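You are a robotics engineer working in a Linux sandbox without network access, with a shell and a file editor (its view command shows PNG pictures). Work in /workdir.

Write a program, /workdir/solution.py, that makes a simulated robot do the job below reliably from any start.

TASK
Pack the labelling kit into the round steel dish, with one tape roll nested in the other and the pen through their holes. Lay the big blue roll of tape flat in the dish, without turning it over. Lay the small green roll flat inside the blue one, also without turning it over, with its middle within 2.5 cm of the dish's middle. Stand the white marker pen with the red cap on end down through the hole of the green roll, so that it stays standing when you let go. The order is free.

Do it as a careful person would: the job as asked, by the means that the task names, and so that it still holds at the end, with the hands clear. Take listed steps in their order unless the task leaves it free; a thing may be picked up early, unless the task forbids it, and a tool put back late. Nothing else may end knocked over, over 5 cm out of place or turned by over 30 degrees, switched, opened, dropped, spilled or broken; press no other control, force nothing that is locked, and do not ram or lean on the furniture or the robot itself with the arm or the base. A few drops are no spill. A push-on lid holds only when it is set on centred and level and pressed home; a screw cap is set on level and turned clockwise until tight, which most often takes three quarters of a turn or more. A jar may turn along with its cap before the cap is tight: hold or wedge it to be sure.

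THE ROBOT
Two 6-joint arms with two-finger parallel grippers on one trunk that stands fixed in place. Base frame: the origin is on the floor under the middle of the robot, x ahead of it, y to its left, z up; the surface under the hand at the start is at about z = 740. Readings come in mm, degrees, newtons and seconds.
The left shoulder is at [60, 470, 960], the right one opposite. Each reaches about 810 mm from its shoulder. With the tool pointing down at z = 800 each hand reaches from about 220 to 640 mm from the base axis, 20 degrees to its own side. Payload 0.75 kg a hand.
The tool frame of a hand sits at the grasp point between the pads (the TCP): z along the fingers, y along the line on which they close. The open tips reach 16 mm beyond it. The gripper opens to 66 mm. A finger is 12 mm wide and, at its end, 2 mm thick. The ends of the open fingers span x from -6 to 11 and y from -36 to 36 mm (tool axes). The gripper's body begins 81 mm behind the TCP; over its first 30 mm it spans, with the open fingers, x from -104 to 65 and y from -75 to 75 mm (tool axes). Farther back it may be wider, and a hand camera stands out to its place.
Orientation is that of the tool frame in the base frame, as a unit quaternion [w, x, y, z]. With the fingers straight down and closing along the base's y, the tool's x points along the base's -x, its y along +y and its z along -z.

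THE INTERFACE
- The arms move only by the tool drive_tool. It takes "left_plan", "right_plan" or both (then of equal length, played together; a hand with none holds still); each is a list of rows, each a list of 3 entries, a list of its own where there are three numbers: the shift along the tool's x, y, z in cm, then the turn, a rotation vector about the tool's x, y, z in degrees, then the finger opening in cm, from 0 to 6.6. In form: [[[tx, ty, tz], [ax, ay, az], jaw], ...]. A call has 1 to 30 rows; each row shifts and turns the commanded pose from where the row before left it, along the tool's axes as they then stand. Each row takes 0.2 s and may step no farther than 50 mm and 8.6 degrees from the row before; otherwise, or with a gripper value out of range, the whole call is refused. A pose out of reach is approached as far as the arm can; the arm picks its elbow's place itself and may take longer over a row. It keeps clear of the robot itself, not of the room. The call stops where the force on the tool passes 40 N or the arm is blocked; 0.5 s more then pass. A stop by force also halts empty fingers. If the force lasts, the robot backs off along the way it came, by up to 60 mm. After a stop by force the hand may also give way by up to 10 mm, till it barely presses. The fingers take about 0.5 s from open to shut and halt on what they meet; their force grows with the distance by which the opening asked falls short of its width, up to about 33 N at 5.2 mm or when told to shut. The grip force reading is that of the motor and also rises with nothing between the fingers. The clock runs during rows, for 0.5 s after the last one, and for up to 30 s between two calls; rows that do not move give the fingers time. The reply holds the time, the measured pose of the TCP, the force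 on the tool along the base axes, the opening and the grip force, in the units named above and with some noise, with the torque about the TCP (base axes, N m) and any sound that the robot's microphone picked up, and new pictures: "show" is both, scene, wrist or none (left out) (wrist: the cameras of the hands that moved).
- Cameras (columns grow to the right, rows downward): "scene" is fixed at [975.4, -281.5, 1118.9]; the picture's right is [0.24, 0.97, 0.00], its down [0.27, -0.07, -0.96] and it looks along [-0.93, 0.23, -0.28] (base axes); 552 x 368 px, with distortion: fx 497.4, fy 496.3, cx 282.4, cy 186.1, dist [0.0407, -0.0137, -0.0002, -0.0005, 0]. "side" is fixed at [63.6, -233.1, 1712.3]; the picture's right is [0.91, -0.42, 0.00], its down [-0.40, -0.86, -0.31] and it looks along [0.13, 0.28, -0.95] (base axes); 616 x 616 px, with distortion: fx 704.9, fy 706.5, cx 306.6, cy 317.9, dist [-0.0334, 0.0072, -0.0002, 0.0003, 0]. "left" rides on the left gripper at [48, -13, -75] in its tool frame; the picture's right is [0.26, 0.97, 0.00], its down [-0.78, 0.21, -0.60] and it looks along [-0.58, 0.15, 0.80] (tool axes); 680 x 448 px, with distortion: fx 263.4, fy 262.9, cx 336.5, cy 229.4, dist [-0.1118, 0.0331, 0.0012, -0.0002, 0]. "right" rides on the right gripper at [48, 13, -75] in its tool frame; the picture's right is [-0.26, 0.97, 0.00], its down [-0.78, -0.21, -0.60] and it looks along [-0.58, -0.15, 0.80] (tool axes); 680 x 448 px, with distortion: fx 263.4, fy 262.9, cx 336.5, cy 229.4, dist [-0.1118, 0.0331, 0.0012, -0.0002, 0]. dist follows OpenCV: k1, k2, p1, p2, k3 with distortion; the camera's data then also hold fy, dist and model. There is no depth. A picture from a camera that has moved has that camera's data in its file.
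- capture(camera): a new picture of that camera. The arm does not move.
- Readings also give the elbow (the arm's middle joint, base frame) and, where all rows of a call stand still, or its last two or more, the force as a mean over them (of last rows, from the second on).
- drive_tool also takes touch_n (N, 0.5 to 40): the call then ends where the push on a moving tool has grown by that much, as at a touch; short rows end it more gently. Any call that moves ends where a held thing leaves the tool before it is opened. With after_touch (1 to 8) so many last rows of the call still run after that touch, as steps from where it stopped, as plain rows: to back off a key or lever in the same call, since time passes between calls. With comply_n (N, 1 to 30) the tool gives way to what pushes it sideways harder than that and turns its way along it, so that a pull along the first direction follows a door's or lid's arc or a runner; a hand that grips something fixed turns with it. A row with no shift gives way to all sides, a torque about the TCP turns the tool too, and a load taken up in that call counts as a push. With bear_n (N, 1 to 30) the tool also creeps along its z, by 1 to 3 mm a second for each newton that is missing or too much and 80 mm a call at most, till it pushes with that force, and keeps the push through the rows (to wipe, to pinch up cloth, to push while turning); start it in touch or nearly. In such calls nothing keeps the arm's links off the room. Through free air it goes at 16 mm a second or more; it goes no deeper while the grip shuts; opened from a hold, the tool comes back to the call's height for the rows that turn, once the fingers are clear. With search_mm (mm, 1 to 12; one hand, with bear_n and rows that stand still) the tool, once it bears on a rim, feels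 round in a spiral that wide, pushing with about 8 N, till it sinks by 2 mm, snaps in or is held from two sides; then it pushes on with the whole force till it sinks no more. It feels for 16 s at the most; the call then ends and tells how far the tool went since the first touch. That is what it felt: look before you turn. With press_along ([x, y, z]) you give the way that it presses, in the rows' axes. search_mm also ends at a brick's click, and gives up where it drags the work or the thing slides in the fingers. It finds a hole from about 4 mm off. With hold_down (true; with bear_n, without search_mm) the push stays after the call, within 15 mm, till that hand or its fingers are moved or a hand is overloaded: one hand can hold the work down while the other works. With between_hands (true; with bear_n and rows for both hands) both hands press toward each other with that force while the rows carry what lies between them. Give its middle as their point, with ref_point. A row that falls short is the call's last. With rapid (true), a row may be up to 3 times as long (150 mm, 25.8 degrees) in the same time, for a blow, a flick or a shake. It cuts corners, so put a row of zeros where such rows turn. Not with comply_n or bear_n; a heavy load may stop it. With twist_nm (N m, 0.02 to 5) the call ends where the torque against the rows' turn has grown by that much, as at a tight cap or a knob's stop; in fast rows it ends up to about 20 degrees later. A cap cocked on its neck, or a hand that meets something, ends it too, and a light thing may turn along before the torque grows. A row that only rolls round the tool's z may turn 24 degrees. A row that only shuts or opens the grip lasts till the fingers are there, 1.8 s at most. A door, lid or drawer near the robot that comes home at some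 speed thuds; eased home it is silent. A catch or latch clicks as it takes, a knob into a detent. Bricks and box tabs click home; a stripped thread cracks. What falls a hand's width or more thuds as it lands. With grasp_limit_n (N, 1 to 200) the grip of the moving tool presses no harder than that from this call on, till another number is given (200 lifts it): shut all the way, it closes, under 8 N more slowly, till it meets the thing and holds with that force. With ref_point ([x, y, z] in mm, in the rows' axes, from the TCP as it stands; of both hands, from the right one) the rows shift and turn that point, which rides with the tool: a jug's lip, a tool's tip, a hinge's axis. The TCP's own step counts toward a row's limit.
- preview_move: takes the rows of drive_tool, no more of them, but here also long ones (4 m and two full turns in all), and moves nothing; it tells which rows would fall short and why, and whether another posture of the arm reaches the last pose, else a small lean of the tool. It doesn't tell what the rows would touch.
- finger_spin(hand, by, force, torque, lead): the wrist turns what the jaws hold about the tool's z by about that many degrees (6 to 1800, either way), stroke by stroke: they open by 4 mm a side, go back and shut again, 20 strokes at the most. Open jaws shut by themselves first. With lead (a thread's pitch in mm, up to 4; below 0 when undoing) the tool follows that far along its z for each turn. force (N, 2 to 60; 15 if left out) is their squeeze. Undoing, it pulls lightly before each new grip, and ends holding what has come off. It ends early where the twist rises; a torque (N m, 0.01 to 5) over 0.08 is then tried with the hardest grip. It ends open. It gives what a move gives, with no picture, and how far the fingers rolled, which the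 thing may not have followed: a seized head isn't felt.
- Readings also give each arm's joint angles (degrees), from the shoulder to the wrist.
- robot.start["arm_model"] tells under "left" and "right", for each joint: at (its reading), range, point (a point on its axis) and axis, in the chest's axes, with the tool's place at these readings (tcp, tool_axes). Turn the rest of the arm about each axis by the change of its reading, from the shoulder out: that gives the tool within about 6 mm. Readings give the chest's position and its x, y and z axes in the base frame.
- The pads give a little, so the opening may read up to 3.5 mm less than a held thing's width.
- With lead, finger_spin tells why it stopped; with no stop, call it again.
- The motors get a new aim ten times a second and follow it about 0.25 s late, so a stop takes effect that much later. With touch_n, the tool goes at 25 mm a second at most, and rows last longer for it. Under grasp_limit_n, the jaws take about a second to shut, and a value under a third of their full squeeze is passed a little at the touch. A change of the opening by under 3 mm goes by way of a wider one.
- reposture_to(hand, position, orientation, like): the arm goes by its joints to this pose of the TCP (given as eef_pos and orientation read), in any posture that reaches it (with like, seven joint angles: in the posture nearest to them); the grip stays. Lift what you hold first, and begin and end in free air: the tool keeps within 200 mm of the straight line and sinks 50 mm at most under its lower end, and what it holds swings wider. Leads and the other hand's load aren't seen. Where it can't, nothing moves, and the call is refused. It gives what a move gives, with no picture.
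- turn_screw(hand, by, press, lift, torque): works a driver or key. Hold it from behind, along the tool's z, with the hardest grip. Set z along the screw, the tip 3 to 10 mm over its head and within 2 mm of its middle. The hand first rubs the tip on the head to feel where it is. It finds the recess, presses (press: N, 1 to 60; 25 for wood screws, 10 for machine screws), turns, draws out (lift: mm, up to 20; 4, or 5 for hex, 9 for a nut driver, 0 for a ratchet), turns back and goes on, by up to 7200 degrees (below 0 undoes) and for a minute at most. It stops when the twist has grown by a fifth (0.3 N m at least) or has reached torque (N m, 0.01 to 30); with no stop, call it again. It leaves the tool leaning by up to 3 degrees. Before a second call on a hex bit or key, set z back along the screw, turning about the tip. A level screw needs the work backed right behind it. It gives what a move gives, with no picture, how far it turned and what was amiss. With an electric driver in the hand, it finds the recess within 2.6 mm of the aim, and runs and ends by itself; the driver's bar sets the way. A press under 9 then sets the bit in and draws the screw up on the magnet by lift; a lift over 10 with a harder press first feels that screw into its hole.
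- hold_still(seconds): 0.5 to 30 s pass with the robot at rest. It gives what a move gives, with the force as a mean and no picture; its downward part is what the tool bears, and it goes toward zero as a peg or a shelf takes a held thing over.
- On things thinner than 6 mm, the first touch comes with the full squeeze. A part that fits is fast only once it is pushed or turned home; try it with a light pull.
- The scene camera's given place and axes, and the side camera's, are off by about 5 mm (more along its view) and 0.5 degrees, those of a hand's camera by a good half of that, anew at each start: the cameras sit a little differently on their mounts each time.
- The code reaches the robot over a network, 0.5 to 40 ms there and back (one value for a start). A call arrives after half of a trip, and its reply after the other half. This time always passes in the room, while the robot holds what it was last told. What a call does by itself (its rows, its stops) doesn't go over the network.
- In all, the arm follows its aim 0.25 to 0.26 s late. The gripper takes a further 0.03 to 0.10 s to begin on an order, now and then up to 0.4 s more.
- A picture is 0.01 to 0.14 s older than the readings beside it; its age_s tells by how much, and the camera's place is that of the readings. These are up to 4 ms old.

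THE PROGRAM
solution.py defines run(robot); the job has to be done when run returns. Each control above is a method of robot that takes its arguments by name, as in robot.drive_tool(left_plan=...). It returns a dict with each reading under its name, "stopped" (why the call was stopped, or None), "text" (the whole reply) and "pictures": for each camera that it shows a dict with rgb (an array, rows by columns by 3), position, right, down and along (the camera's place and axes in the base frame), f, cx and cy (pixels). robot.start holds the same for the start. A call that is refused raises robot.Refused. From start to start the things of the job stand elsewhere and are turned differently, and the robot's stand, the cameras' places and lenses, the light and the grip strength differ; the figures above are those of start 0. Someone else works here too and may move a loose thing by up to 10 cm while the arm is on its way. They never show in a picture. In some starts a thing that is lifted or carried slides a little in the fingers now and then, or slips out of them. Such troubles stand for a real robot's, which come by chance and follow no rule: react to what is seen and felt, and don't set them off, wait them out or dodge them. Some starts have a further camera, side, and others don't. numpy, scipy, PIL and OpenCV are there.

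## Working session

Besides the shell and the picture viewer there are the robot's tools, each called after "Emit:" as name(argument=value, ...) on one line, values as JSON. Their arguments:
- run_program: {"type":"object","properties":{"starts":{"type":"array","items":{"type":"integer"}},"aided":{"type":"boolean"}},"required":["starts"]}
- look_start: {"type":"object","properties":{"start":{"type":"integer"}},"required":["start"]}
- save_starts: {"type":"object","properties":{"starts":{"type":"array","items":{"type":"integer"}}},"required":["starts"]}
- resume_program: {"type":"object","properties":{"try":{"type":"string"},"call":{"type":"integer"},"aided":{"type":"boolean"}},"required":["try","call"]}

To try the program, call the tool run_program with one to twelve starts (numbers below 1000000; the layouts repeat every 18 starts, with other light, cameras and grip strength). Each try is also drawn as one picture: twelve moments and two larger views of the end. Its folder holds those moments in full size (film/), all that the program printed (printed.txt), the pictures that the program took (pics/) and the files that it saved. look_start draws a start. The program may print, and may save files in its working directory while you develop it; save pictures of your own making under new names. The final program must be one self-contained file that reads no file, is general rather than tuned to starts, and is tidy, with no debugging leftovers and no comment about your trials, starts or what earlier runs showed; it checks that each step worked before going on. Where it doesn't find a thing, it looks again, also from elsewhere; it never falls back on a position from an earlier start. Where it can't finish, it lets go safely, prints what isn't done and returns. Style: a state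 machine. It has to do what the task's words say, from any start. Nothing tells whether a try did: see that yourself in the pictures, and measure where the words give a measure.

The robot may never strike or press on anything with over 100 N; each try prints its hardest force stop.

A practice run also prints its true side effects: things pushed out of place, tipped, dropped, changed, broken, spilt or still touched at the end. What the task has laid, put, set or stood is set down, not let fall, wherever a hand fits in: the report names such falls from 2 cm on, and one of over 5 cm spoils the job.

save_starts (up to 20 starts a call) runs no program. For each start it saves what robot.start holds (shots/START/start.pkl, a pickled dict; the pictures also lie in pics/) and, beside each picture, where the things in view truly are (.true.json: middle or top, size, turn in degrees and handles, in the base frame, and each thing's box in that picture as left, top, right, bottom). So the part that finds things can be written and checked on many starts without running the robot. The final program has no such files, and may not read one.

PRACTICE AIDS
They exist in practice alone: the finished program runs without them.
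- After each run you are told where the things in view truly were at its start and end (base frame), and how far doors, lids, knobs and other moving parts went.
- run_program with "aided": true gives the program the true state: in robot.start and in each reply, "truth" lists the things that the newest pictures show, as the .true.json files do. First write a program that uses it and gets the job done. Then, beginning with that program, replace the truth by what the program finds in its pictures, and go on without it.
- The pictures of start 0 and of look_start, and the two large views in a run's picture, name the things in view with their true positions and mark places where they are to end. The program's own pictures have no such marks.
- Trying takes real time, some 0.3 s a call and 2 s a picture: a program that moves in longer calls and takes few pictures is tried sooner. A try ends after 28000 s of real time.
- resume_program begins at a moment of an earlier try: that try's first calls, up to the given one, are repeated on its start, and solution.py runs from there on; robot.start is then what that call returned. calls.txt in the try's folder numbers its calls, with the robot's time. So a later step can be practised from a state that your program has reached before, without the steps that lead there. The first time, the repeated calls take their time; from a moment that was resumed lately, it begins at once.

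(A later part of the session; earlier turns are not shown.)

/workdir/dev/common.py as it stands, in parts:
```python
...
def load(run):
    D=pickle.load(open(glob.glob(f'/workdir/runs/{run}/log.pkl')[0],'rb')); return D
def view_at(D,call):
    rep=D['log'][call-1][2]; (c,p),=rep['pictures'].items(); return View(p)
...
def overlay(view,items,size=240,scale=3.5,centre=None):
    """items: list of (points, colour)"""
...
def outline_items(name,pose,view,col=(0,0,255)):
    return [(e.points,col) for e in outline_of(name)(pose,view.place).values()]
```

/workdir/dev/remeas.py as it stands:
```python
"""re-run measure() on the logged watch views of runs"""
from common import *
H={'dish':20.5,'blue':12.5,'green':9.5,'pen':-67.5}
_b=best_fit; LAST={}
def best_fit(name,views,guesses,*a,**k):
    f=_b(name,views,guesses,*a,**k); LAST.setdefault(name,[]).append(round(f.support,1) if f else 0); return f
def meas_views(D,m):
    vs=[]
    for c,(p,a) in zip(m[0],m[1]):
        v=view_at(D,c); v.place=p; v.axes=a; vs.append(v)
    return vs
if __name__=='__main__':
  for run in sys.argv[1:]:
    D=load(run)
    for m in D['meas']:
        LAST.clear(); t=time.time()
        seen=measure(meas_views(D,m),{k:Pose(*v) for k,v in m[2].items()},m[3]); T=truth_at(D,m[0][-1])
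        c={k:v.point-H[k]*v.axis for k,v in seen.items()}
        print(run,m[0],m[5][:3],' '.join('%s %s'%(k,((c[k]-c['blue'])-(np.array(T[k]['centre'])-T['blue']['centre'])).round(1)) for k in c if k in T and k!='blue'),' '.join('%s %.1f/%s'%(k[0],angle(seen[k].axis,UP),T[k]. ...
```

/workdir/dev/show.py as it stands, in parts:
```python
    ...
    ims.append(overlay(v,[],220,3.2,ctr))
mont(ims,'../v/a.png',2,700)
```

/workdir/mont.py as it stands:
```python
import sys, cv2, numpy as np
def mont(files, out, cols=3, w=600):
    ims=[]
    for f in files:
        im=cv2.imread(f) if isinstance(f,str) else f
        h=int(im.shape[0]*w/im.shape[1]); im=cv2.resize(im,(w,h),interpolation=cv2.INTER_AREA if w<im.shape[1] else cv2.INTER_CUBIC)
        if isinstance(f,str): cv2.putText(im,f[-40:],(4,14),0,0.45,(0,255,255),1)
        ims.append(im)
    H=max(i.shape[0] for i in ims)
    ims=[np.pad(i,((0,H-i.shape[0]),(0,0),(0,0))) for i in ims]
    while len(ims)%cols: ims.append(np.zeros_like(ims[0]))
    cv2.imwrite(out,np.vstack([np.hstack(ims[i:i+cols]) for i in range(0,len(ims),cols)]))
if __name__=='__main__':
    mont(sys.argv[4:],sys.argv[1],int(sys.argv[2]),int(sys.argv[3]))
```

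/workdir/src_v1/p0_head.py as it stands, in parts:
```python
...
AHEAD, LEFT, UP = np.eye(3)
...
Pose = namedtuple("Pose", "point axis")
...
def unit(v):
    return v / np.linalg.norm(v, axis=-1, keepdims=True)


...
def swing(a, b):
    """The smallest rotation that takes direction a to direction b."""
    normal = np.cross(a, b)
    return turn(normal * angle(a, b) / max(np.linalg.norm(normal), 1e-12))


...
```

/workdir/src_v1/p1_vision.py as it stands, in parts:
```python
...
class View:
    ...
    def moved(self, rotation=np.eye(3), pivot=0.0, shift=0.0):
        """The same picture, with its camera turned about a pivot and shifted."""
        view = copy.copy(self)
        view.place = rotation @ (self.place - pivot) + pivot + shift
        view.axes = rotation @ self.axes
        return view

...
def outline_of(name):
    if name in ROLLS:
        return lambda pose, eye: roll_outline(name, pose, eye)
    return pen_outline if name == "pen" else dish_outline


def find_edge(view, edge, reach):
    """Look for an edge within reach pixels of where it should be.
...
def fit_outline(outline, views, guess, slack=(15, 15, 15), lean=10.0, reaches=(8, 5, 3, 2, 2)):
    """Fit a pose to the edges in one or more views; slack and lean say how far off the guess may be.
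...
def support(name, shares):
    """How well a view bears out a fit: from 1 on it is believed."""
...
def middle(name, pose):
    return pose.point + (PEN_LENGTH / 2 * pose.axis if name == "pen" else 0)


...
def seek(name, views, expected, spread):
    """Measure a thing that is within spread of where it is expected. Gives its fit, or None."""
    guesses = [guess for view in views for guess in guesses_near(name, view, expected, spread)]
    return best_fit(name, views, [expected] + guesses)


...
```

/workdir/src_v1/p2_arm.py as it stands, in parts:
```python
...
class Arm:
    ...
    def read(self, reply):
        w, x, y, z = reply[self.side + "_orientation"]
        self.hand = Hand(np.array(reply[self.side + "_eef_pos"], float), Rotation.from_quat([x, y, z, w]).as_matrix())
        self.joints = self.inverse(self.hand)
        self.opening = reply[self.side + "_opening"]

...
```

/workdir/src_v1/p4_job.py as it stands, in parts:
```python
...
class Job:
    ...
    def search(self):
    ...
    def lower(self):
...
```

Emit:
run_program(starts=[0,1,3,4,5,6], aided=true)

```text
start 0: the program ran to its end; ended at 249 s after 127 calls; force stops 0; side effects: none; picture: runs/011_start0/film.png
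truly, at the start (base frame, mm): masking tape middle [266.0, 202.0, 752.0], turned 118.0 degrees; steel parts dish middle [284.0, -115.0, 761.0], turned -36.0 degrees; insulating tape middle [246.0, -273.0, 749.0], turned 166.0 degrees; parts dish top [284.0, -115.0, 754.0], turned -36.0 degrees; marker pen middle [345.0, 57.0, 749.0], turned -4.0 degrees; pulled tuning knob middle [480.0, -350.0, 749.0], turned -90.0 degrees; pulled tone knob middle [465.0, -405.0, 749.0], turned -10.0 degrees; pulled tone knob middle [515.0, -395.0, 749.0], turned -50.0 degrees; dial cord pulley middle [447.0, 165.0, 756.0], turned to 0.0 degrees (shut 0.0, open 360.0); three pulley bracket middle [455.0, 162.0, 753.0], turned -90.0 degrees; sorting tray middle [478.0, -85.0, 750.0], turned -90.0 degrees; dial cord pulley middle [457.0, 183.0, 744.0], turned to -0.0 degrees (shut 0.0, open 360.0); tuner circuit board middle [580.0, -275.0, 749.0], turned -82.0 degrees; snapped dial cord middle [497.0, 204.0, 751.0]; sponge middle [420.0, -570.0, 756.0]; bath lid middle [650.0, -530.0, 871.0], turned -90.0 degrees
truly, at the end (base frame, mm): masking tape middle [289.0, -116.0, 766.0], turned 167.0 degrees; steel parts dish middle [284.0, -115.0, 761.0], turned -36.0 degrees; insulating tape middle [285.0, -123.0, 763.0], turned 138.0 degrees; parts dish top [284.0, -115.0, 754.0], turned -36.0 degrees; marker pen middle [284.0, -124.0, 821.0], turned -101.0 degrees; 5 mm pan head screw middle [442.0, 289.0, 742.0], turned 93.0 degrees; 7 mm pan head screw middle [449.0, 303.0, 742.0], turned 179.0 degrees; pulled tone knob middle [465.0, -405.0, 749.0], turned -10.0 degrees; 5 mm pan head screw middle [454.0, 299.0, 745.0], turned -96.0 degrees; 8 mm pan head screw middle [456.0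, 303.0, 746.0], turned 52.0 degrees; 4 mm pan head screw middle [449.0, 295.0, 742.0], turned -156.0 degrees; 7 mm pan head screw middle [442.0, 277.0, 742.0], turned -39.0 degrees; 5 mm pan head screw middle [449.0, 290.0, 742.0], turned 68.0 degrees; 5 mm pan head screw middle [447.0, 285.0, 742.0], turned -8.0 degrees; 12.2 mm crowned washer middle [457.0, 302.0, 743.0], turned -19.0 degrees; 4 mm pan head screw middle [454.0, 294.0, 742.0], turned 53.0 degrees
truly, parts that move: dial cord pulley turns from 0 (shut) to 360 (open) degrees: 0 at the start, 0 to 0 on the way, 0 at the end; dial cord pulley turns from 0 (shut) to 360 (open) degrees: -0 at the start, -0 to -0 on the way, -0 at the end; dial cord pulley turns from 0 (shut) to 360 (open) degrees: -0 at the start, -0 to -0 on the way, -0 at the end; dial cord pulley turns from 0 (shut) to 360 (open) degrees: -0 at the start, -0 to -0 on the way, -0 at the end; receiver tuning knob turns from 0 (shut) to 270 (open) degrees: 0 at the start, 0 to 0 on the way, 0 at the end; dial cord pulley turns from 0 (shut) to 360 (open) degrees: -0 at the start, -0 to -0 on the way, -0 at the end; bath start button slides from 0 (shut) to 2 (open) mm: -0 at the start, -0 to -0 on the way, -0 at the end
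cho sea app gra car low rel ins cho sea app gra car low rel ins cho sea app gra car low rel ins cho fin res
RESULT ['blue', 'green', 'pen'] {'blue': 1, 'green': 1, 'pen': 1} calls 127 t 248.6 shift [array([ 0.7, -2.6, -3.8]), array([ 3.8,  1.1, -1.8])]

start 1: the program ran to its end; ended at 268 s after 134 calls; force stops 0; side effects: none; picture: runs/011_start1/film.png
truly, at the start (base frame, mm): masking tape middle [297.0, 189.0, 752.0], turned -148.0 degrees; steel parts dish middle [305.0, -10.0, 761.0], turned -77.0 degrees; insulating tape middle [336.0, -170.0, 749.0], turned -136.0 degrees; parts dish top [305.0, -10.0, 754.0], turned -77.0 degrees; marker pen middle [449.0, 36.0, 749.0], turned -93.0 degrees; dial cord pulley middle [497.0, 165.0, 756.0], turned to 0.0 degrees (shut 0.0, open 360.0); three pulley bracket middle [505.0, 162.0, 753.0], turned -90.0 degrees; dial cord pulley middle [506.0, 168.0, 747.0], turned to -0.0 degrees (shut 0.0, open 360.0); sorting tray middle [528.0, -85.0, 750.0], turned -90.0 degrees; dial cord pulley middle [507.0, 183.0, 744.0], turned to -0.0 degrees (shut 0.0, open 360.0); snapped dial cord middle [547.0, 204.0, 751.0]; 7 mm pan head screw middle [492.0, 277.0, 742.0], turned -39.0 degrees; pulled tuning knob middle [530.0, -350.0, 749.0], turned -90.0 degrees; 12.2 mm crowned washer middle [507.0, 302.0, 743.0], turned -19.0 degrees; snapped dial cord middle [600.0, 202.0, 748.0]; pulled tone knob middle [515.0, -405.0, 749.0], turned -10.0 degrees
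truly, at the end (base frame, mm): masking tape middle [305.0, -10.0, 766.0], turned -90.0 degrees; steel parts dish middle [304.0, -9.0, 761.0], turned -77.0 degrees; insulating tape middle [311.0, -9.0, 763.0], turned 137.0 degrees; parts dish top [304.0, -9.0, 754.0], turned -77.0 degrees; marker pen middle [312.0, -6.0, 821.0], turned 110.0 degrees; 12.2 mm crowned washer middle [507.0, 302.0, 743.0], turned -19.0 degrees; dial cord pulley middle [520.0, 372.0, 749.0], turned to -0.0 degrees (shut 0.0, open 360.0); pulled tone knob middle [515.0, -405.0, 749.0], turned -10.0 degrees; pulled tuning knob middle [530.0, -350.0, 749.0], turned -90.0 degrees; two pulley bracket middle [529.0, 360.0, 746.0], turned -90.0 degrees; dial pointer carriage middle [538.0, 329.0, 747.0], turned -86.0 degrees; 13 mm flat washer middle [523.0, 279.0, 740.0], turned -39.0 degrees; dial cord pulley middle [549.0, 351.0, 749.0], turned to -0.0 degrees (shut 0.0, open 360.0); split washer middle [529.0, 234.0, 740.0], turned -28.0 degrees; dial cord pulley middle [497.0, 165.0, 756.0], turned to 0.0 degrees (shut 0.0, open 360.0); pulled tone knob middle [565.0, -395.0, 749.0], turned -50.0 degrees
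truly, parts that move: dial cord pulley turns from 0 (shut) to 360 (open) degrees: 0 at the start, 0 to 0 on the way, 0 at the end; dial cord pulley turns from 0 (shut) to 360 (open) degrees: -0 at the start, -0 to -0 on the way, -0 at the end; dial cord pulley turns from 0 (shut) to 360 (open) degrees: -0 at the start, -0 to -0 on the way, -0 at the end; dial cord pulley turns from 0 (shut) to 360 (open) degrees: -0 at the start, -0 to -0 on the way, -0 at the end; dial cord pulley turns from 0 (shut) to 360 (open) degrees: -0 at the start, -0 to -0 on the way, -0 at the end; dial cord pulley turns from 0 (shut) to 360 (open) degrees: -0 at the start, -0 to -0 on the way, -0 at the end
cho sea app gra car low rel ins cho sea app gra cho sea app cho sea app gra car low rel ins cho sea app cho sea app gra car low rel ins cho fin res
RESULT ['blue', 'green', 'pen'] {'blue': 1, 'green': 3, 'pen': 2} calls 134 t 267.5 shift [array([ 0. ,  0.6, -0.7]), array([ 2.7,  0.7, -2.1])]

start 3: the program ran to its end; ended at 232 s after 115 calls; force stops 0; side effects: none; picture: runs/011_start3/film.png
truly, at the start (base frame, mm): masking tape middle [331.0, 282.0, 752.0], turned -66.0 degrees; steel parts dish middle [303.0, 5.0, 761.0], turned 56.0 degrees; insulating tape middle [398.0, -246.0, 749.0], turned 96.0 degrees; parts dish top [303.0, 5.0, 754.0], turned 56.0 degrees; marker pen middle [435.0, 160.0, 749.0], turned -90.0 degrees; dial cord pulley middle [497.0, 215.0, 756.0], turned to 0.0 degrees (shut 0.0, open 360.0); three pulley bracket middle [505.0, 212.0, 753.0], turned -90.0 degrees; dial cord pulley middle [507.0, 233.0, 744.0], turned to -0.0 degrees (shut 0.0, open 360.0); sorting tray middle [528.0, -35.0, 750.0], turned -90.0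 degrees; snapped dial cord middle [547.0, 254.0, 751.0]; pulled tuning knob middle [530.0, -300.0, 749.0], turned -90.0 degrees; dial cord spring middle [564.0, 273.0, 742.0], turned -19.0 degrees; pulled tone knob middle [515.0, -355.0, 749.0], turned -10.0 degrees; 8 mm pan head screw middle [592.0, 246.0, 742.0], turned -72.0 degrees; 13 mm flat washer middle [523.0, 329.0, 740.0], turned -39.0 degrees; snapped dial cord middle [600.0, 252.0, 748.0]
truly, at the end (base frame, mm): masking tape middle [302.0, 4.0, 766.0], turned 132.0 degrees; steel parts dish middle [303.0, 5.0, 761.0], turned 56.0 degrees; insulating tape middle [309.0, 7.0, 763.0], turned 43.0 degrees; parts dish top [303.0, 5.0, 754.0], turned 56.0 degrees; marker pen middle [435.0, 160.0, 749.0], turned -90.0 degrees; 12.2 mm crowned washer middle [507.0, 352.0, 743.0], turned -19.0 degrees; pulled tone knob middle [515.0, -355.0, 749.0], turned -10.0 degrees; dial cord pulley middle [497.0, 215.0, 756.0], turned to 0.0 degrees (shut 0.0, open 360.0); dial cord pulley middle [520.0, 422.0, 749.0], turned to -0.0 degrees (shut 0.0, open 360.0); 13 mm flat washer middle [523.0, 329.0, 740.0], turned -39.0 degrees; sponge middle [470.0, -520.0, 756.0]; pulled tuning knob middle [530.0, -300.0, 749.0], turned -90.0 degrees; dial cord pulley middle [507.0, 233.0, 744.0], turned to -0.0 degrees (shut 0.0, open 360.0); two pulley bracket middle [530.0, 410.0, 746.0], turned -90.0 degrees; dial cord pulley middle [506.0, 217.0, 747.0], turned to -0.0 degrees (shut 0.0, open 360.0); dial pointer carriage middle [538.0, 379.0, 747.0], turned -86.0 degrees
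truly, parts that move: dial cord pulley turns from 0 (shut) to 360 (open) degrees: 0 at the start, 0 to 0 on the way, 0 at the end; dial cord pulley turns from 0 (shut) to 360 (open) degrees: -0 at the start, -0 to -0 on the way, -0 at the end; dial cord pulley turns from 0 (shut) to 360 (open) degrees: -0 at the start, -0 to -0 on the way, -0 at the end; dial cord pulley turns from 0 (shut) to 360 (open) degrees: -0 at the start, -0 to -0 on the way, -0 at the end; dial cord pulley turns from 0 (shut) to 360 (open) degrees: 0 at the start, 0 to 0 on the way, 0 at the end; dial cord pulley turns from 0 (shut) to 360 (open) degrees: -0 at the start, -0 to -0 on the way, -0 at the end
cho sea app gra cho sea app cho sea app gra car low rel ins cho sea app gra car low rel ins cho sea app cho sea app cho sea app cho sea app cho sea app cho fin res
Not done: the pen is not standing in the green roll
RESULT ['blue', 'green'] {'blue': 3, 'green': 1, 'pen': 5} calls 115 t 232.3 shift [array([ 5. , -2.4, -2.1]), array([-2.9, -0.5, -1.7])]

start 4: the program ran to its end; ended at 242 s after 119 calls; force stops 0; side effects: none; picture: runs/011_start4/film.png
truly, at the start (base frame, mm): masking tape middle [292.0, 201.0, 752.0], turned -7.0 degrees; steel parts dish middle [278.0, -24.0, 761.0], turned -90.0 degrees; insulating tape middle [260.0, -154.0, 749.0], turned -58.0 degrees; parts dish top [278.0, -24.0, 754.0], turned -90.0 degrees; marker pen middle [382.0, 179.0, 749.0], turned 88.0 degrees; sorting tray middle [478.0, -85.0, 750.0], turned -90.0 degrees; dial cord pulley middle [447.0, 165.0, 756.0], turned to 0.0 degrees (shut 0.0, open 360.0); three pulley bracket middle [455.0, 162.0, 753.0], turned -90.0 degrees; dial cord pulley middle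 [457.0, 183.0, 744.0], turned to -0.0 degrees (shut 0.0, open 360.0); 7 mm pan head screw middle [442.0, 277.0, 742.0], turned -39.0 degrees; snapped dial cord middle [497.0, 204.0, 751.0]; 7 mm pan head screw middle [448.0, 278.0, 742.0], turned -36.0 degrees; 5 mm pan head screw middle [447.0, 285.0, 742.0], turned -8.0 degrees; 5 mm pan head screw middle [454.0, 275.0, 742.0], turned 119.0 degrees; 5 mm pan head screw middle [442.0, 289.0, 742.0], turned 93.0 degrees; 5 mm pan head screw middle [453.0, 281.0, 742.0], turned 174.0 degrees
truly, at the end (base frame, mm): masking tape middle [279.0, -28.0, 766.0], turned 38.0 degrees; steel parts dish middle [278.0, -23.0, 761.0], turned -90.0 degrees; insulating tape middle [281.0, -21.0, 763.0], turned -173.0 degrees; parts dish top [278.0, -23.0, 754.0], turned -90.0 degrees; marker pen middle [282.0, -21.0, 821.0], turned -105.0 degrees; dial cord pulley middle [470.0, 372.0, 749.0], turned to -0.0 degrees (shut 0.0, open 360.0); pulled tone knob middle [465.0, -405.0, 749.0], turned -10.0 degrees; pulled tuning knob middle [480.0, -350.0, 749.0], turned -90.0 degrees; two pulley bracket middle [479.0, 360.0, 746.0], turned -90.0 degrees; dial pointer carriage middle [488.0, 329.0, 747.0], turned -86.0 degrees; pulled tone knob middle [515.0, -395.0, 749.0], turned -50.0 degrees; 6 mm pan head screw middle [503.0, 273.0, 742.0], turned 88.0 degrees; 6 mm hex nut middle [514.0, 308.0, 741.0], turned -62.0 degrees; 12.8 mm crowned washer middle [511.0, 298.0, 740.0], turned -73.0 degrees; dial cord pulley middle [447.0, 165.0, 756.0], turned to 0.0 degrees (shut 0.0, open 360.0); 5 mm pan head screw middle [523.0, 308.0, 744.0], turned -73.0 degrees
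truly, parts that move: dial cord pulley turns from 0 (shut) to 360 (open) degrees: 0 at the start, 0 to 0 on the way, 0 at the end; dial cord pulley turns from 0 (shut) to 360 (open) degrees: -0 at the start, -0 to -0 on the way, -0 at the end; dial cord pulley turns from 0 (shut) to 360 (open) degrees: 0 at the start, 0 to 0 on the way, -0 at the end; dial cord pulley turns from 0 (shut) to 360 (open) degrees: -0 at the start, -0 to -0 on the way, -0 at the end; dial cord pulley turns from 0 (shut) to 360 (open) degrees: -0 at the start, -0 to -0 on the way, -0 at the end
cho sea app gra car low rel ins cho sea app gra car low rel ins cho sea app gra car low rel ins cho fin res
RESULT ['blue', 'green', 'pen'] {'blue': 1, 'green': 1, 'pen': 1} calls 119 t 242.4 shift [array([-1.3, -0.9,  3.2]), array([-2.9,  0.4,  2.3])]

start 5: the program ran to its end; ended at 295 s after 152 calls; force stops 0; side effects: none; picture: runs/011_start5/film.png
truly, at the start (base frame, mm): masking tape middle [375.0, 267.0, 752.0], turned -72.0 degrees; steel parts dish middle [394.0, 28.0, 761.0], turned 86.0 degrees; insulating tape middle [532.0, -227.0, 749.0], turned 150.0 degrees; parts dish top [394.0, 28.0, 754.0], turned 86.0 degrees; marker pen middle [536.0, 189.0, 749.0], turned -113.0 degrees; dial cord pulley middle [597.0, 215.0, 756.0], turned to 0.0 degrees (shut 0.0, open 360.0); three pulley bracket middle [605.0, 212.0, 753.0], turned -90.0 degrees; dial cord pulley middle [607.0, 233.0, 744.0], turned to -0.0 degrees (shut 0.0, open 360.0); sorting tray middle [628.0, -35.0, 750.0], turned -90.0 degrees; pulled tuning knob middle [630.0, -300.0, 749.0], turned -90.0 degrees; pulled tone knob middle [615.0, -355.0, 749.0], turned -10.0 degrees;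 snapped dial cord middle [647.0, 254.0, 751.0]; pulled tone knob middle [665.0, -345.0, 749.0], turned -50.0 degrees; 12.8 mm crowned washer middle [664.0, 296.0, 740.0], turned -56.0 degrees; tuner circuit board middle [730.0, -225.0, 749.0], turned -82.0 degrees; dial pointer carriage middle [638.0, 379.0, 747.0], turned -86.0 degrees
truly, at the end (base frame, mm): masking tape middle [389.0, 28.0, 766.0], turned 136.0 degrees; steel parts dish middle [394.0, 28.0, 761.0], turned 86.0 degrees; insulating tape middle [397.0, 29.0, 763.0], turned 166.0 degrees; parts dish top [394.0, 28.0, 754.0], turned 86.0 degrees; marker pen middle [399.0, 28.0, 821.0], turned -83.0 degrees; sponge middle [570.0, -520.0, 756.0]; pulled tone knob middle [615.0, -355.0, 749.0], turned -10.0 degrees; dial cord pulley middle [597.0, 215.0, 756.0], turned to 0.0 degrees (shut 0.0, open 360.0); dial cord pulley middle [620.0, 422.0, 749.0], turned to -0.0 degrees (shut 0.0, open 360.0); pulled tuning knob middle [630.0, -300.0, 749.0], turned -90.0 degrees; dial cord pulley middle [607.0, 233.0, 744.0], turned to -0.0 degrees (shut 0.0, open 360.0); dial cord pulley middle [606.0, 217.0, 747.0], turned to -0.0 degrees (shut 0.0, open 360.0); three pulley bracket middle [605.0, 212.0, 753.0], turned -90.0 degrees; two pulley bracket middle [630.0, 410.0, 746.0], turned -90.0 degrees; dial pointer carriage middle [638.0, 379.0, 747.0], turned -86.0 degrees; dial cord pulley middle [650.0, 401.0, 749.0], turned to -0.0 degrees (shut 0.0, open 360.0)
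truly, parts that move: dial cord pulley turns from 0 (shut) to 360 (open) degrees: 0 at the start, 0 to 0 on the way, 0 at the end; dial cord pulley turns from 0 (shut) to 360 (open) degrees: -0 at the start, -0 to -0 on the way, -0 at the end; dial cord pulley turns from 0 (shut) to 360 (open) degrees: -0 at the start, -0 to -0 on the way, -0 at the end; dial cord pulley turns from 0 (shut) to 360 (open) degrees: -0 at the start, -0 to -0 on the way, -0 at the end; dial cord pulley turns from 0 (shut) to 360 (open) degrees: -0 at the start, -0 to -0 on the way, -0 at the end; dial cord pulley turns from 0 (shut) to 360 (open) degrees: 0 at the start, 0 to 0 on the way, 0 at the end
cho sea app gra car low rel ins cho sea app gra cho sea app gra car low rel ins cho sea app gra car low rel ins cho fin res
RESULT ['blue', 'green', 'pen'] {'blue': 1, 'green': 2, 'pen': 1} calls 152 t 294.9 shift [array([-2. , -1.8,  6.2]), array([ 1. , -0.1, -5. ])]

start 6: the program ran to its end; ended at 258 s after 131 calls; force stops 0; side effects: none; picture: runs/011_start6/film.png
truly, at the start (base frame, mm): masking tape middle [459.0, 239.0, 752.0], turned 88.0 degrees; steel parts dish middle [468.0, -33.0, 761.0], turned -179.0 degrees; insulating tape middle [373.0, -167.0, 749.0], turned 28.0 degrees; parts dish top [468.0, -33.0, 754.0], turned -179.0 degrees; marker pen middle [564.0, 222.0, 749.0], turned 90.0 degrees; dial cord pulley middle [597.0, 215.0, 756.0], turned to 0.0 degrees (shut 0.0, open 360.0); three pulley bracket middle [605.0, 212.0, 753.0], turned -90.0 degrees; dial cord pulley middle [606.0, 218.0, 747.0], turned to -0.0 degrees (shut 0.0, open 360.0); dial cord pulley middle [607.0, 233.0, 744.0], turned to -0.0 degrees (shut 0.0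, open 360.0); snapped dial cord middle [647.0, 254.0, 751.0]; sorting tray middle [628.0, -35.0, 750.0], turned -90.0 degrees; pulled tuning knob middle [630.0, -300.0, 749.0], turned -90.0 degrees; 13 mm flat washer middle [623.0, 329.0, 740.0], turned -39.0 degrees; 12.2 mm crowned washer middle [607.0, 352.0, 743.0], turned -19.0 degrees; dial cord spring middle [664.0, 273.0, 742.0], turned -19.0 degrees; pulled tone knob middle [615.0, -355.0, 749.0], turned -10.0 degrees
truly, at the end (base frame, mm): masking tape middle [467.0, -31.0, 766.0], turned 148.0 degrees; steel parts dish middle [466.0, -32.0, 761.0], turned -178.0 degrees; insulating tape middle [474.0, -32.0, 763.0], turned -43.0 degrees; parts dish top [466.0, -32.0, 754.0], turned -178.0 degrees; marker pen middle [474.0, -35.0, 821.0], turned -11.0 degrees; 7 mm pan head screw middle [592.0, 327.0, 742.0], turned -39.0 degrees; 5 mm pan head screw middle [592.0, 339.0, 742.0], turned 93.0 degrees; 5 mm pan head screw middle [597.0, 335.0, 742.0], turned -8.0 degrees; 7 mm pan head screw middle [598.0, 328.0, 742.0], turned -36.0 degrees; 4 mm pan head screw middle [599.0, 345.0, 742.0], turned -156.0 degrees; 5 mm pan head screw middle [599.0, 340.0, 742.0], turned 68.0 degrees; 7 mm pan head screw middle [599.0, 353.0, 742.0], turned 179.0 degrees; 5 mm pan head screw middle [604.0, 359.0, 742.0], turned -162.0 degrees; sponge middle [570.0, -520.0, 756.0]; 12.2 mm crowned washer middle [607.0, 352.0, 743.0], turned -19.0 degrees; pulled tone knob middle [615.0, -355.0, 749.0], turned -10.0 degrees
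truly, parts that move: dial cord pulley turns from 0 (shut) to 360 (open) degrees: 0 at the start, 0 to 0 on the way, 0 at the end; dial cord pulley turns from 0 (shut) to 360 (open) degrees: -0 at the start, -0 to -0 on the way, -0 at the end; dial cord pulley turns from 0 (shut) to 360 (open) degrees: -0 at the start, -0 to -0 on the way, -0 at the end; dial cord pulley turns from 0 (shut) to 360 (open) degrees: 0 at the start, 0 to 0 on the way, 0 at the end; dial cord pulley turns from 0 (shut) to 360 (open) degrees: -0 at the start, -0 to -0 on the way, -0 at the end
cho sea app gra cho sea app cho sea app gra car low rel ins cho sea app gra car low rel ins cho sea app gra car low rel ins cho fin res
RESULT ['blue', 'green', 'pen'] {'blue': 3, 'green': 1, 'pen': 1} calls 131 t 258.0 shift [array([1.5, 2.2, 1.8]), array([-3.7,  1.5, -1.1])]
```

```bash
cd /workdir && sed -n '/^SEARCH pen/,$p' runs/011_start3/trace.txt | cut -c1-260 | head -24
cat > dev/rep.py <<'EOF'
import sys,re,glob,numpy as np
for d in sorted(sum([glob.glob('/workdir/runs/'+a+'*') for a in sys.argv[1:]],[])):
    try: L=open(d+'/trace.txt').read().split('\n')
    except: continue
    st=nm=None; S={}; low={}; F={}; ins={}; E={}
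    for l in L:
        w=l.split()
        if not w: continue
        if l[0].isupper() and w[0].isupper(): st,nm=w[0][:3].lower(),w[1]
        elif w[0]=='fit': S.setdefault((w[1][0]+('W' if st in('low','ins') else 'G')),[]).append(0 if w[-1]=='NONE' else float(w[-1][1:]))
        elif w[0]=='lower': low.setdefault(nm[0],[]).append(w)
        elif w[0]=='mv':
            f=np.linalg.norm(np.fromstring(re.search(r'F \[(.*)\]',l).group(1),sep=' '))
            if f>F.get('m',(0,))[0]: F['m']=(round(f),st,nm[0],w[1])
        elif w[0]=='MEAS':
            for k,v in re.findall(r"'(\w+)': \[([^\]]*)\]",l): E[k[0]]=max(E.get(k[0],0),np.linalg.norm(np.fromstring(v,sep=',')))
    print(d.split('/')[-1],'sup',' '.join('%s%.1f'%(k,min(v)) for k,v in sorted(S.items())),'|',' '.join('%s%d(h%s o%s t%s)'%(k,len(v),v[-1][3],v[-1][5],v[-1][7]) for k,v in low.items()),'F',F.get('m'),'E',' '.join('%s%.0f'%kv for kv in E.items()))
EOF
python3 dev/rep.py 010 011
```

```text
SEARCH pen call 87 t 167.2
  where {'dish': (array([291.,  15., 780.]), array([0., 0., 1.])), 'pen': (array([438., 226., 748.]), array([-0., -1.,  0.])), 'blue': (array([290.,  14., 779.]), array([-0.,  0.,  1.])), 'green': (array([297.,  17., 773.]), array([0., 0., 1.]))}
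APPROACH pen call 87 t 167.2
  mv 88 l [438.  96. 861.] err [ 0.8 -0.5  2.9] [-0.2 -0.5  0.4] q [ 51.  63.  27. -17. 109. -42.] o 66.0 F [-11.  13.  -1.] 
  pic call 89 ['left'] {'blue': [302.0, 4.0, 766.0], 'dish': [303.0, 5.0, 761.0], 'green': [309.0, 7.0, 763.0], 'pen': [435.0, 160.0, 749.0]}
    fit pen 1 NONE
CHOOSE pen call 89 t 172.9
SEARCH pen call 89 t 172.9
  mv 90 l [438.  95. 970.] err [-12.7  14.6 -14. ] [ 0.9  0.7 -0.3] q [ 51.  56.  23. -19. 120. -46.] o 66.0 F [  9. -10.  -0.] 
  mv 91 l [ 300.  350. 1000.] err [1.1 0.3 6.1] [-0.9 -1.1  0.1] q [ 26. -17. 118.   0.  77.  26.] o 66.0 F [ 4. -2.  5.] 
  pic call 92 ['scene'] {'blue': [302.0, 4.0, 766.0], 'dish': [303.0, 5.0, 761.0], 'green': [309.0, 7.0, 763.0], 'pen': [435.0, 160.0, 749.0]}
  pic call 93 ['side'] {'blue': [302.0, 4.0, 766.0], 'dish': [303.0, 5.0, 761.0], 'green': [309.0, 7.0, 763.0], 'pen': [435.0, 160.0, 749.0]}
  where {'dish': (array([291.,  15., 780.]), array([0., 0., 1.])), 'blue': (array([290.,  14., 779.]), array([-0.,  0.,  1.])), 'green': (array([297.,  17., 773.]), array([0., 0., 1.])), 'pen': (array([435., 226., 748.]), array([-0., -1.,  0.]))}
APPROACH pen call 93 t 180.0
  mv 94 l [435. 110. 866.] err [-0.8  0.8  0.3] [ 0.1 -0.1 -0.1] q [ 48.  50.  50. -12.  94. -41.] o 66.0 F [ 3. -3.  1.] 
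  pic call 95 ['left'] {'blue': [302.0, 4.0, 766.0], 'dish': [303.0, 5.0, 761.0], 'green': [309.0, 7.0, 763.0], 'pen': [435.0, 160.0, 749.0]}
    fit pen 1 NONE
CHOOSE pen call 95 t 185.9
SEARCH pen call 95 t 185.9
  mv 96 l [434. 111. 970.] err [ 0.  -0.7 -1.5] [ 0.2  0.1 -0.1] q [ 49.  50.  30. -13. 113. -46.] o 66.0 F [ 12. -14.   6.] 
  mv 97 l [ 300.  350. 1000.] err [-1.4  0.2  1.9] [-0.6 -0.5 -0.1] q [ 26. -17. 119.   0.  77.  26.] o 66.0 F [ 5. -3.  3.] 
  pic call 98 ['scene'] {'blue': [302.0, 4.0, 766.0], 'dish': [303.0, 5.0, 761.0], 'green': [309.0, 7.0, 763.0], 'pen': [435.0, 160.0, 749.0]}
  pic call 99 ['side'] {'blue': [302.0, 4.0, 766.0], 'dish': [303.0, 5.0, 761.0], 'green': [309.0, 7.0, 763.0], 'pen': [435.0, 160.0, 749.0]}
  where {'dish': (array([291.,  15., 780.]), array([0., 0., 1.])), 'blue': (array([290.,  14., 779.]), array([-0.,  0.,  1.])), 'green': (array([297.,  17., 773.]), array([0., 0., 1.])), 'pen': (array([435., 226., 748.]), array([-0., -1.,  0.]))}
010_start2 sup bG1.2 bW2.2 dW1.3 gG2.4 gW2.2 pG1.3 pW1.2 | b4(h0.6 o3.1 t0.6) g4(h0.2 o1.0 t0.2) p6(h0.8 o2.2 t1.3) F (17, 'car', 'b', '11') E d2 g1 p3
011_start0 sup bG1.8 bW1.7 dW1.2 gG1.6 gW1.6 pG2.0 pW1.6 | b4(h0.9 o2.6 t0.8) g6(h-1.0 o2.2 t1.0) p4(h-0.1 o2.6 t0.9) F (28, 'app', 'p', '88') E d3 g2 p2
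011_start1 sup bG1.7 bW2.3 dW1.8 gG0.0 gW2.1 pG0.0 pW1.2 | b4(h0.1 o0.3 t0.4) g4(h-0.2 o1.4 t0.6) p4(h1.9 o2.2 t0.8) F (22, 'gra', 'p', '96') E d1 g2 p3
011_start3 sup bG0.0 bW2.3 dW1.8 gG2.1 gW1.9 pG0.0 | b4(h-0.1 o1.3 t0.4) g4(h0.2 o2.3 t0.4) F (20, 'app', 'p', '112') E d1 g2
011_start4 sup bG1.0 bW2.3 dW1.7 gG1.9 gW1.9 pG1.6 pW1.2 | b4(h0.1 o2.2 t0.5) g4(h0.3 o1.5 t0.2) p4(h0.1 o2.0 t1.3) F (14, 'rel', 'g', '72') E d1 g2 p2
011_start5 sup bG2.5 bW2.3 dW1.7 gG1.3 gW1.8 pG1.7 pW1.2 | b5(h1.9 o1.6 t0.5) g7(h0.2 o0.3 t0.8) p5(h-0.1 o3.9 t1.0) F (31, 'low', 'b', '25') E d2 g2 p3
011_start6 sup bG0.0 bW2.2 dW1.6 gG1.9 gW1.8 pG1.3 pW1.6 | b4(h0.8 o1.4 t0.7) g4(h0.2 o1.4 t0.5) p4(h0.8 o1.8 t0.6) F (22, 'low', 'p', '104') E d4 g1 p3
```

```bash
cd /workdir/dev && cat > pics.py <<'EOF'
"""pics.py cols width run:call[,call] ..."""
from common import *
ims=[]
for a in sys.argv[3:]:
    run,cs=a.split(':'); D=load(run)
    for c in map(int,cs.split(',')):
        im=np.ascontiguousarray(view_at(D,c).rgb[...,::-1]).astype(np.uint8); cv2.putText(im,f'{run}:{c}',(5,15),0,0.5,(0,255,255),1); ims.append(im)
mont(ims,'../v/a.png',int(sys.argv[1]),int(sys.argv[2]))
EOF
grep -B2 "NONE" ../runs/011_start1/trace.txt | cut -c1-150; python3 pics.py 2 680 011_start3:89,95 011_start1:$(grep -B1 "fit pen 1 NONE" ../runs/011_start1/trace.txt | head -1 | awk '{print $3}') 011_start2:1 2>&1 | tail -1;  python3 pics.py 2 680 011_start3:89,95 011_start1:$(grep -B1 "fit pen 1 NONE" ../runs/011_start1/trace.txt | head -1 | awk '{print $3}') 010_start2:83
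```

```text
  mv 42 r [ 340. -188.  808.] err [ 1.  -0.2  0.9] [ 0.2 -0.  -0.1] q [  40.   26.  105.   12.   53. -133.] o 33.0 F [-2. -1.  0.] 
  pic call 43 ['right'] {'blue': [306.0, -9.0, 766.0], 'dish': [304.0, -9.0, 761.0], 'green': [279.0, -121.0, 749.0], 'pen': [449.0, 36.0, 749.0]}
    fit green 1 NONE
--
  mv 88 r [441. -27. 861.] err [ 0.1 -0.4  0.1] [0.1 0.5 0. ] q [ 43.  41.  70.  22.  53. 126.] o 66.0 F [ 1. -0.  1.] 
  pic call 89 ['right'] {'blue': [305.0, -10.0, 766.0], 'dish': [304.0, -9.0, 761.0], 'green': [311.0, -9.0, 763.0], 'pen': [449.0, 36.0, 749.0]}
    fit pen 1 NONE
IndexError: list index out of range
```

View /workdir/v/a.png

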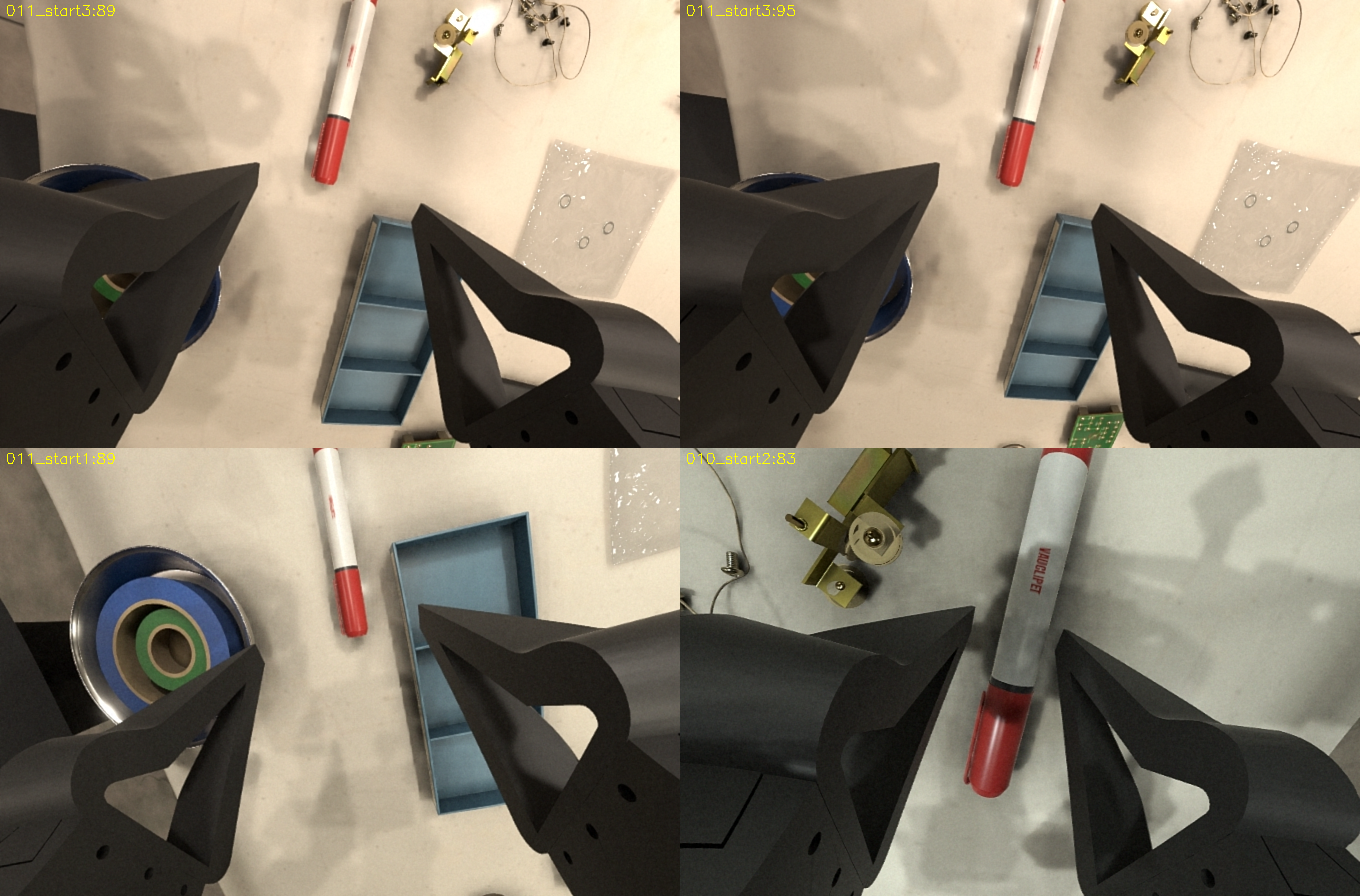

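```bash
cd /workdir && sed -n '/^LOWER blue/,/^INSPECT/p' runs/011_start5/trace.txt | grep "mv [0-9]* l\|lower\|mv [0-9]* r" | cut -c1-150; grep "mv 88" runs/011_start0/trace.txt;  sed -n '/^LOWER green/,/^INSPECT/p' runs/011_start5/trace.txt | grep "lower" | cut -c1-150; sed -n '/^APPROACH green/,/^CARRY/p' runs/011_start5/trace.txt | cut -c1-150
```

```text
  mv 15 r [464. -58. 904.] err [ 1.8 -0.1 -0.9] [-0.2  0.1 -0.2] q [ 32.  56.  39.  41.  91. -99.] o 66.0 F [7. 4. 2.] 
   lower -1 h 48.4 off 13.2 tilt 3.3 [-0.5 13.2  0. ]
  mv 18 l [358.  52. 815.] err [-0.   1.1 -1.9] [ 0.6 -0.1 -0.1] q [ 56.  41.  75.  -4.  63. -78.] o 17.6 F [-4.  6. -3.] 
  mv 20 r [ 412. -100.  916.] err [-1.3  0.1 -7.2] [-0.2  0.5  0.1] q [ 33.  26.  94.  50.  55. -95.] o 66.0 F [14.  8. -4.] 
   lower 0 h 33.7 off 0.9 tilt 1.2 [0.4 0.8 0. ]
  mv 23 l [359.  50. 789.] err [ 1.2 -2.2  2.9] [-0.4 -0.1  0.1] q [ 56.  43.  76.  -3.  59. -78.] o 17.6 F [ 2. -6.  1.] 
  mv 25 r [464. -58. 904.] err [1.2 0.3 5.7] [-0.2 -0.3  0.1] q [ 32.  56.  39.  41.  92. -99.] o 66.0 F [-26. -16.  -3.] 
   lower 1 h 12.8 off 3.2 tilt 0.9 [ 2.1 -2.4  0. ]
  mv 28 l [358.  51. 788.] err [1.6 0.4 1.1] [ 0.1 -0.3  0. ] q [ 56.  44.  76.  -3.  60. -78.] o 17.6 F [-3.  5. -2.] 
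  mv 30 r [ 412. -100.  916.] err [-0.2 -0.9 -3.8] [-0.5  0.3  0.3] q [ 32.  25.  93.  49.  55. -95.] o 66.0 F [10.  6. -1.] 
   lower 1 h 10.1 off 1.3 tilt 0.5 [1.3 0.3 0. ]
  mv 33 l [358.  50. 778.] err [ 0.6 -0.3  3.2] [-0.1 -0.1  0.1] q [ 56.  45.  76.  -3.  58. -78.] o 17.6 F [ 2. -3. -0.] 
  mv 35 r [464. -58. 904.] err [1.6 1.1 4.7] [ 0.3 -0.5  0. ] q [ 32.  55.  39.  42.  91. -99.] o 66.0 F [4. 2. 3.] 
   lower 2 h 1.9 off 1.6 tilt 0.5 [ 1.4 -0.7  0. ]
  mv 39 l [356.  49. 810.] err [-2.1  1.7 -5.4] [0.4 0.5 0.1] q [ 56.  42.  76.  -3.  62. -78.] o 21.6 F [-0.  1. -4.] 
  mv 40 l [353.  51. 845.] err [-0.9  1.4 -6.1] [0.3 0.5 0.2] q [ 56.  39.  75.  -2.  67. -78.] o 21.6 F [ 0. -2. -4.] 
  mv 41 l [352.  52. 970.] err [-0.6 -1.9 -3.4] [0.1 0.  0.1] q [ 56.  33.  60.  -2.  87. -79.] o 21.6 F [-0. -1. -4.] 
  mv 42 l [ 300.  350. 1000.] err [-0.9 -0.5  6.1] [-1.3 -1.   0.3] q [ 26. -17. 118.   1.  77.  26.] o 66.0 F [ 6. -2.  7.] 
  mv 88 l [401.  54. 861.] err [-2.1  0.3  6.1] [-1.8  0.2 -0.2] q [ 45.  64.  23.  18. 110.  42.] o 66.0 F [-20.  19.  -1.] 
   lower -1 h 54.7 off 11.2 tilt 2.6 [ 8.7 -6.9  0. ]
   lower 0 h 32.6 off 2.8 tilt 1.3 [ 2.4 -1.4  0. ]
   lower 0 h 30.3 off 3.0 tilt 1.1 [ 0.4 -3.   0. ]
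   lower 0 h 35.7 off 1.3 tilt 1.4 [0.6 1.1 0. ]
   lower 1 h 11.1 off 0.9 tilt 0.6 [-0.3  0.8  0. ]
   lower 2 h 3.0 off 4.0 tilt 0.6 [2.5 3.1 0. ]
   lower 2 h 0.2 off 0.3 tilt 0.8 [-0.3  0.   0. ]
APPROACH green call 45 t 89.2
  mv 46 r [ 505. -264.  870.] err [-4.8 -0.3  0.2] [0.1 0.2 0.1] q [ 17.  29.  89.  23.  59. -84.] o 66.0 F [-8. -2. -2.] 
  pic call 47 ['right'] {'blue': [394.0, 28.0, 766.0], 'dish': [394.0, 28.0, 761.0], 'green': [532.0, -227.0, 749.0], 'pen': [536.0, 189.0, 749.0]}
    fit green 1 [ 538.1 -224.1  760.8] [-3.3 -0.9 57.2] s3.3
GRASP green call 47 t 93.6
  mv 48 r [ 511. -246.  804.] err [-1.9  2.   2.2] [0.5 0.1 0. ] q [ 19.  36.  91.  27.  47. -89.] o 33.0 F [-6. -3. -1.] 
  pic call 49 ['right'] {'blue': [394.0, 28.0, 766.0], 'dish': [394.0, 28.0, 761.0], 'green': [532.0, -227.0, 749.0], 'pen': [536.0, 189.0, 749.0]}
    fit green 1 [ 535.2 -226.   760.4] [-3.3 -0.4 57.2] s3.0
  mv 50 r [ 511. -231.  762.] err [0.6 1.3 6.8] [ 0.4 -0.4 -0.3] q [ 21.  41.  89.  28.  42. -89.] o 32.8 F [-10.  -6.   5.] 
  pic call 51 ['right'] {'blue': [394.0, 28.0, 766.0], 'dish': [394.0, 28.0, 761.0], 'green': [537.0, -222.0, 749.0], 'pen': [536.0, 189.0, 749.0]}
    fit green 1 [ 538.  -221.7  760.4] [-3.3 -0.4 57.2] s1.7
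  mv 52 r [ 504. -271.  876.] err [-1.4  0.5  0.2] [ 0.2 -0.1  0.2] q [ 16.  26.  92.  24.  54. -87.] o 33.0 F [-0.  0. -1.] 
CHOOSE green call 52 t 101.7
SEARCH green call 52 t 101.7
  where {'dish': (array([401.,  35., 781.]), array([-0., -0.,  1.])), 'pen': (array([565., 251., 748.]), array([-0.5, -0.9,  0. ])), 'blue': (array([4
APPROACH green call 52 t 101.7
  mv 53 r [ 497. -239.  875.] err [ 0.1 -1.1 -2.3] [-0.   0.4 -0.1] q [ 25.  27.  89.   7.  54. -46.] o 66.0 F [ 1.  0. -2.] 
  pic call 54 ['right'] {'blue': [394.0, 28.0, 766.0], 'dish': [394.0, 28.0, 761.0], 'green': [535.0, -224.0, 749.0], 'pen': [536.0, 189.0, 749.0]}
    fit green 1 [ 539.4 -217.3  761.7] [-2.9 -1.2 57.2] s3.3
GRASP green call 54 t 105.4
  mv 55 r [ 511. -219.  808.] err [-0.8  0.4 -2.1] [0.1 0.  0.1] q [ 27.  37.  86.   9.  47. -47.] o 33.0 F [-6. -4. -1.] 
  pic call 56 ['right'] {'blue': [394.0, 28.0, 766.0], 'dish': [394.0, 28.0, 761.0], 'green': [535.0, -224.0, 749.0], 'pen': [536.0, 189.0, 749.0]}
    fit green 1 [ 537.1 -219.   760.9] [-2.9 -1.  57.2] s2.8
  mv 57 r [ 513. -212.  764.] err [-1.1 -1.   0.5] [-0.1  0.2  0. ] q [ 27.  42.  85.   9.  42. -47.] o 33.0 F [-4. -3. -0.] 
  pic call 58 ['right'] {'blue': [394.0, 28.0, 766.0], 'dish': [394.0, 28.0, 761.0], 'green': [535.0, -224.0, 749.0], 'pen': [536.0, 189.0, 749.0]}
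    fit green 1 [ 535.4 -219.6  760.6] [-2.9 -1.  57.2] s1.3
  mv 59 r [ 512. -213.  763.] err [0.6 0.7 0.6] [ 0.3 -0.  -0. ] q [ 27.  42.  86.  10.  42. -47.] o 33.0 F [11.  4. -2.] 
  mv 61 r [ 513. -213.  833.] err [-0.3 -0.5 -2.3] [-0.3  0.2  0. ] q [ 27.  35.  84.   8.  51. -45.] o 13.4 F [-3. -2. -3.] 
CARRY green call 61 t 116.2
```

```bash
cd /workdir/dev && cat > ov.py <<'EOF'
"""ov.py name size run:index ... : overlay of the two-view fit for the index-th measure that includes name"""
from remeas import *
name,size=sys.argv[1],int(sys.argv[2]); ims=[]
for a in sys.argv[3:]:
    run,k=a.split(':'); D=load(run); m=[m for m in D['meas'] if name in m[2]][int(k)]
    views=meas_views(D,m); where={k:Pose(*v) for k,v in m[2].items()}
    rings=[seek("blue",[view],where["blue"],130) for view in views]
    blue=Pose(np.mean([r.pose.point for r in rings],axis=0),unit(sum(r.pose.axis for r in rings)))
    views=[v.moved(swing(r.pose.axis,blue.axis),r.pose.point,blue.point-r.pose.point) for v,r in zip(views,rings)]
    e=Pose(where[name].point+(blue.point-where['blue'].point)*UP,where[name].axis)
    f=seek(name,views,e,130); pose=f.pose if f else e
    pose,sh=fit_outline(outline_of(name),views,pose,reaches=(2,))
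    for v,s in zip(views,sh):
        print(a,round(support(name,s),1),' '.join('%s:%.1f'%kv for kv in s.items()))
        found=[(find_edge(v,ed,2)[0],(0,255,0)) for ed in outline_of(name)(pose,v.place).values() if len(ed.points)]
        ims.append(overlay(v,outline_items(name,pose,v,(255,0,255))+found,size,470/size,middle(name,pose)))
mont(ims,'../v/a.png',4,400)
EOF
python3 ov.py pen 190 010_start2:-2 011_start1:-2 011_start4:-2 011_start5:-2
```

```text
010_start2:-2 1.4 tail:0.0 plug end:0.0 cap end:0.1 tip:1.0 plug -1:0.0 plug 1:0.0 barrel -1:0.8 barrel 1:0.9 cap -1:0.7 cap 1:0.1
010_start2:-2 1.2 tail:0.0 plug end:0.0 cap end:0.1 tip:0.7 plug -1:0.0 plug 1:0.0 barrel -1:0.8 barrel 1:0.9 cap -1:0.4 cap 1:0.5
011_start1:-2 1.7 tail:0.0 plug end:0.0 cap end:0.1 tip:1.0 plug -1:0.0 plug 1:0.0 barrel -1:0.8 barrel 1:0.8 cap -1:0.6 cap 1:0.6
011_start1:-2 1.3 tail:0.0 plug end:0.0 cap end:0.0 tip:1.0 plug -1:0.0 plug 1:0.0 barrel -1:0.8 barrel 1:1.0 cap -1:0.0 cap 1:0.8
011_start4:-2 1.4 tail:0.0 plug end:0.0 cap end:0.0 tip:1.0 plug -1:0.0 plug 1:0.0 barrel -1:0.9 barrel 1:0.8 cap -1:0.4 cap 1:0.6
011_start4:-2 1.2 tail:0.0 plug end:0.0 cap end:0.1 tip:0.6 plug -1:0.0 plug 1:0.0 barrel -1:0.8 barrel 1:0.9 cap -1:0.1 cap 1:0.9
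011_start5:-2 1.3 tail:0.0 plug end:0.0 cap end:0.1 tip:0.9 plug -1:0.0 plug 1:0.0 barrel -1:0.8 barrel 1:0.9 cap -1:0.1 cap 1:0.7
011_start5:-2 1.5 tail:0.0 plug end:0.0 cap end:0.1 tip:0.9 plug -1:0.0 plug 1:0.0 barrel -1:0.9 barrel 1:1.0 cap -1:0.6 cap 1:0.5
```

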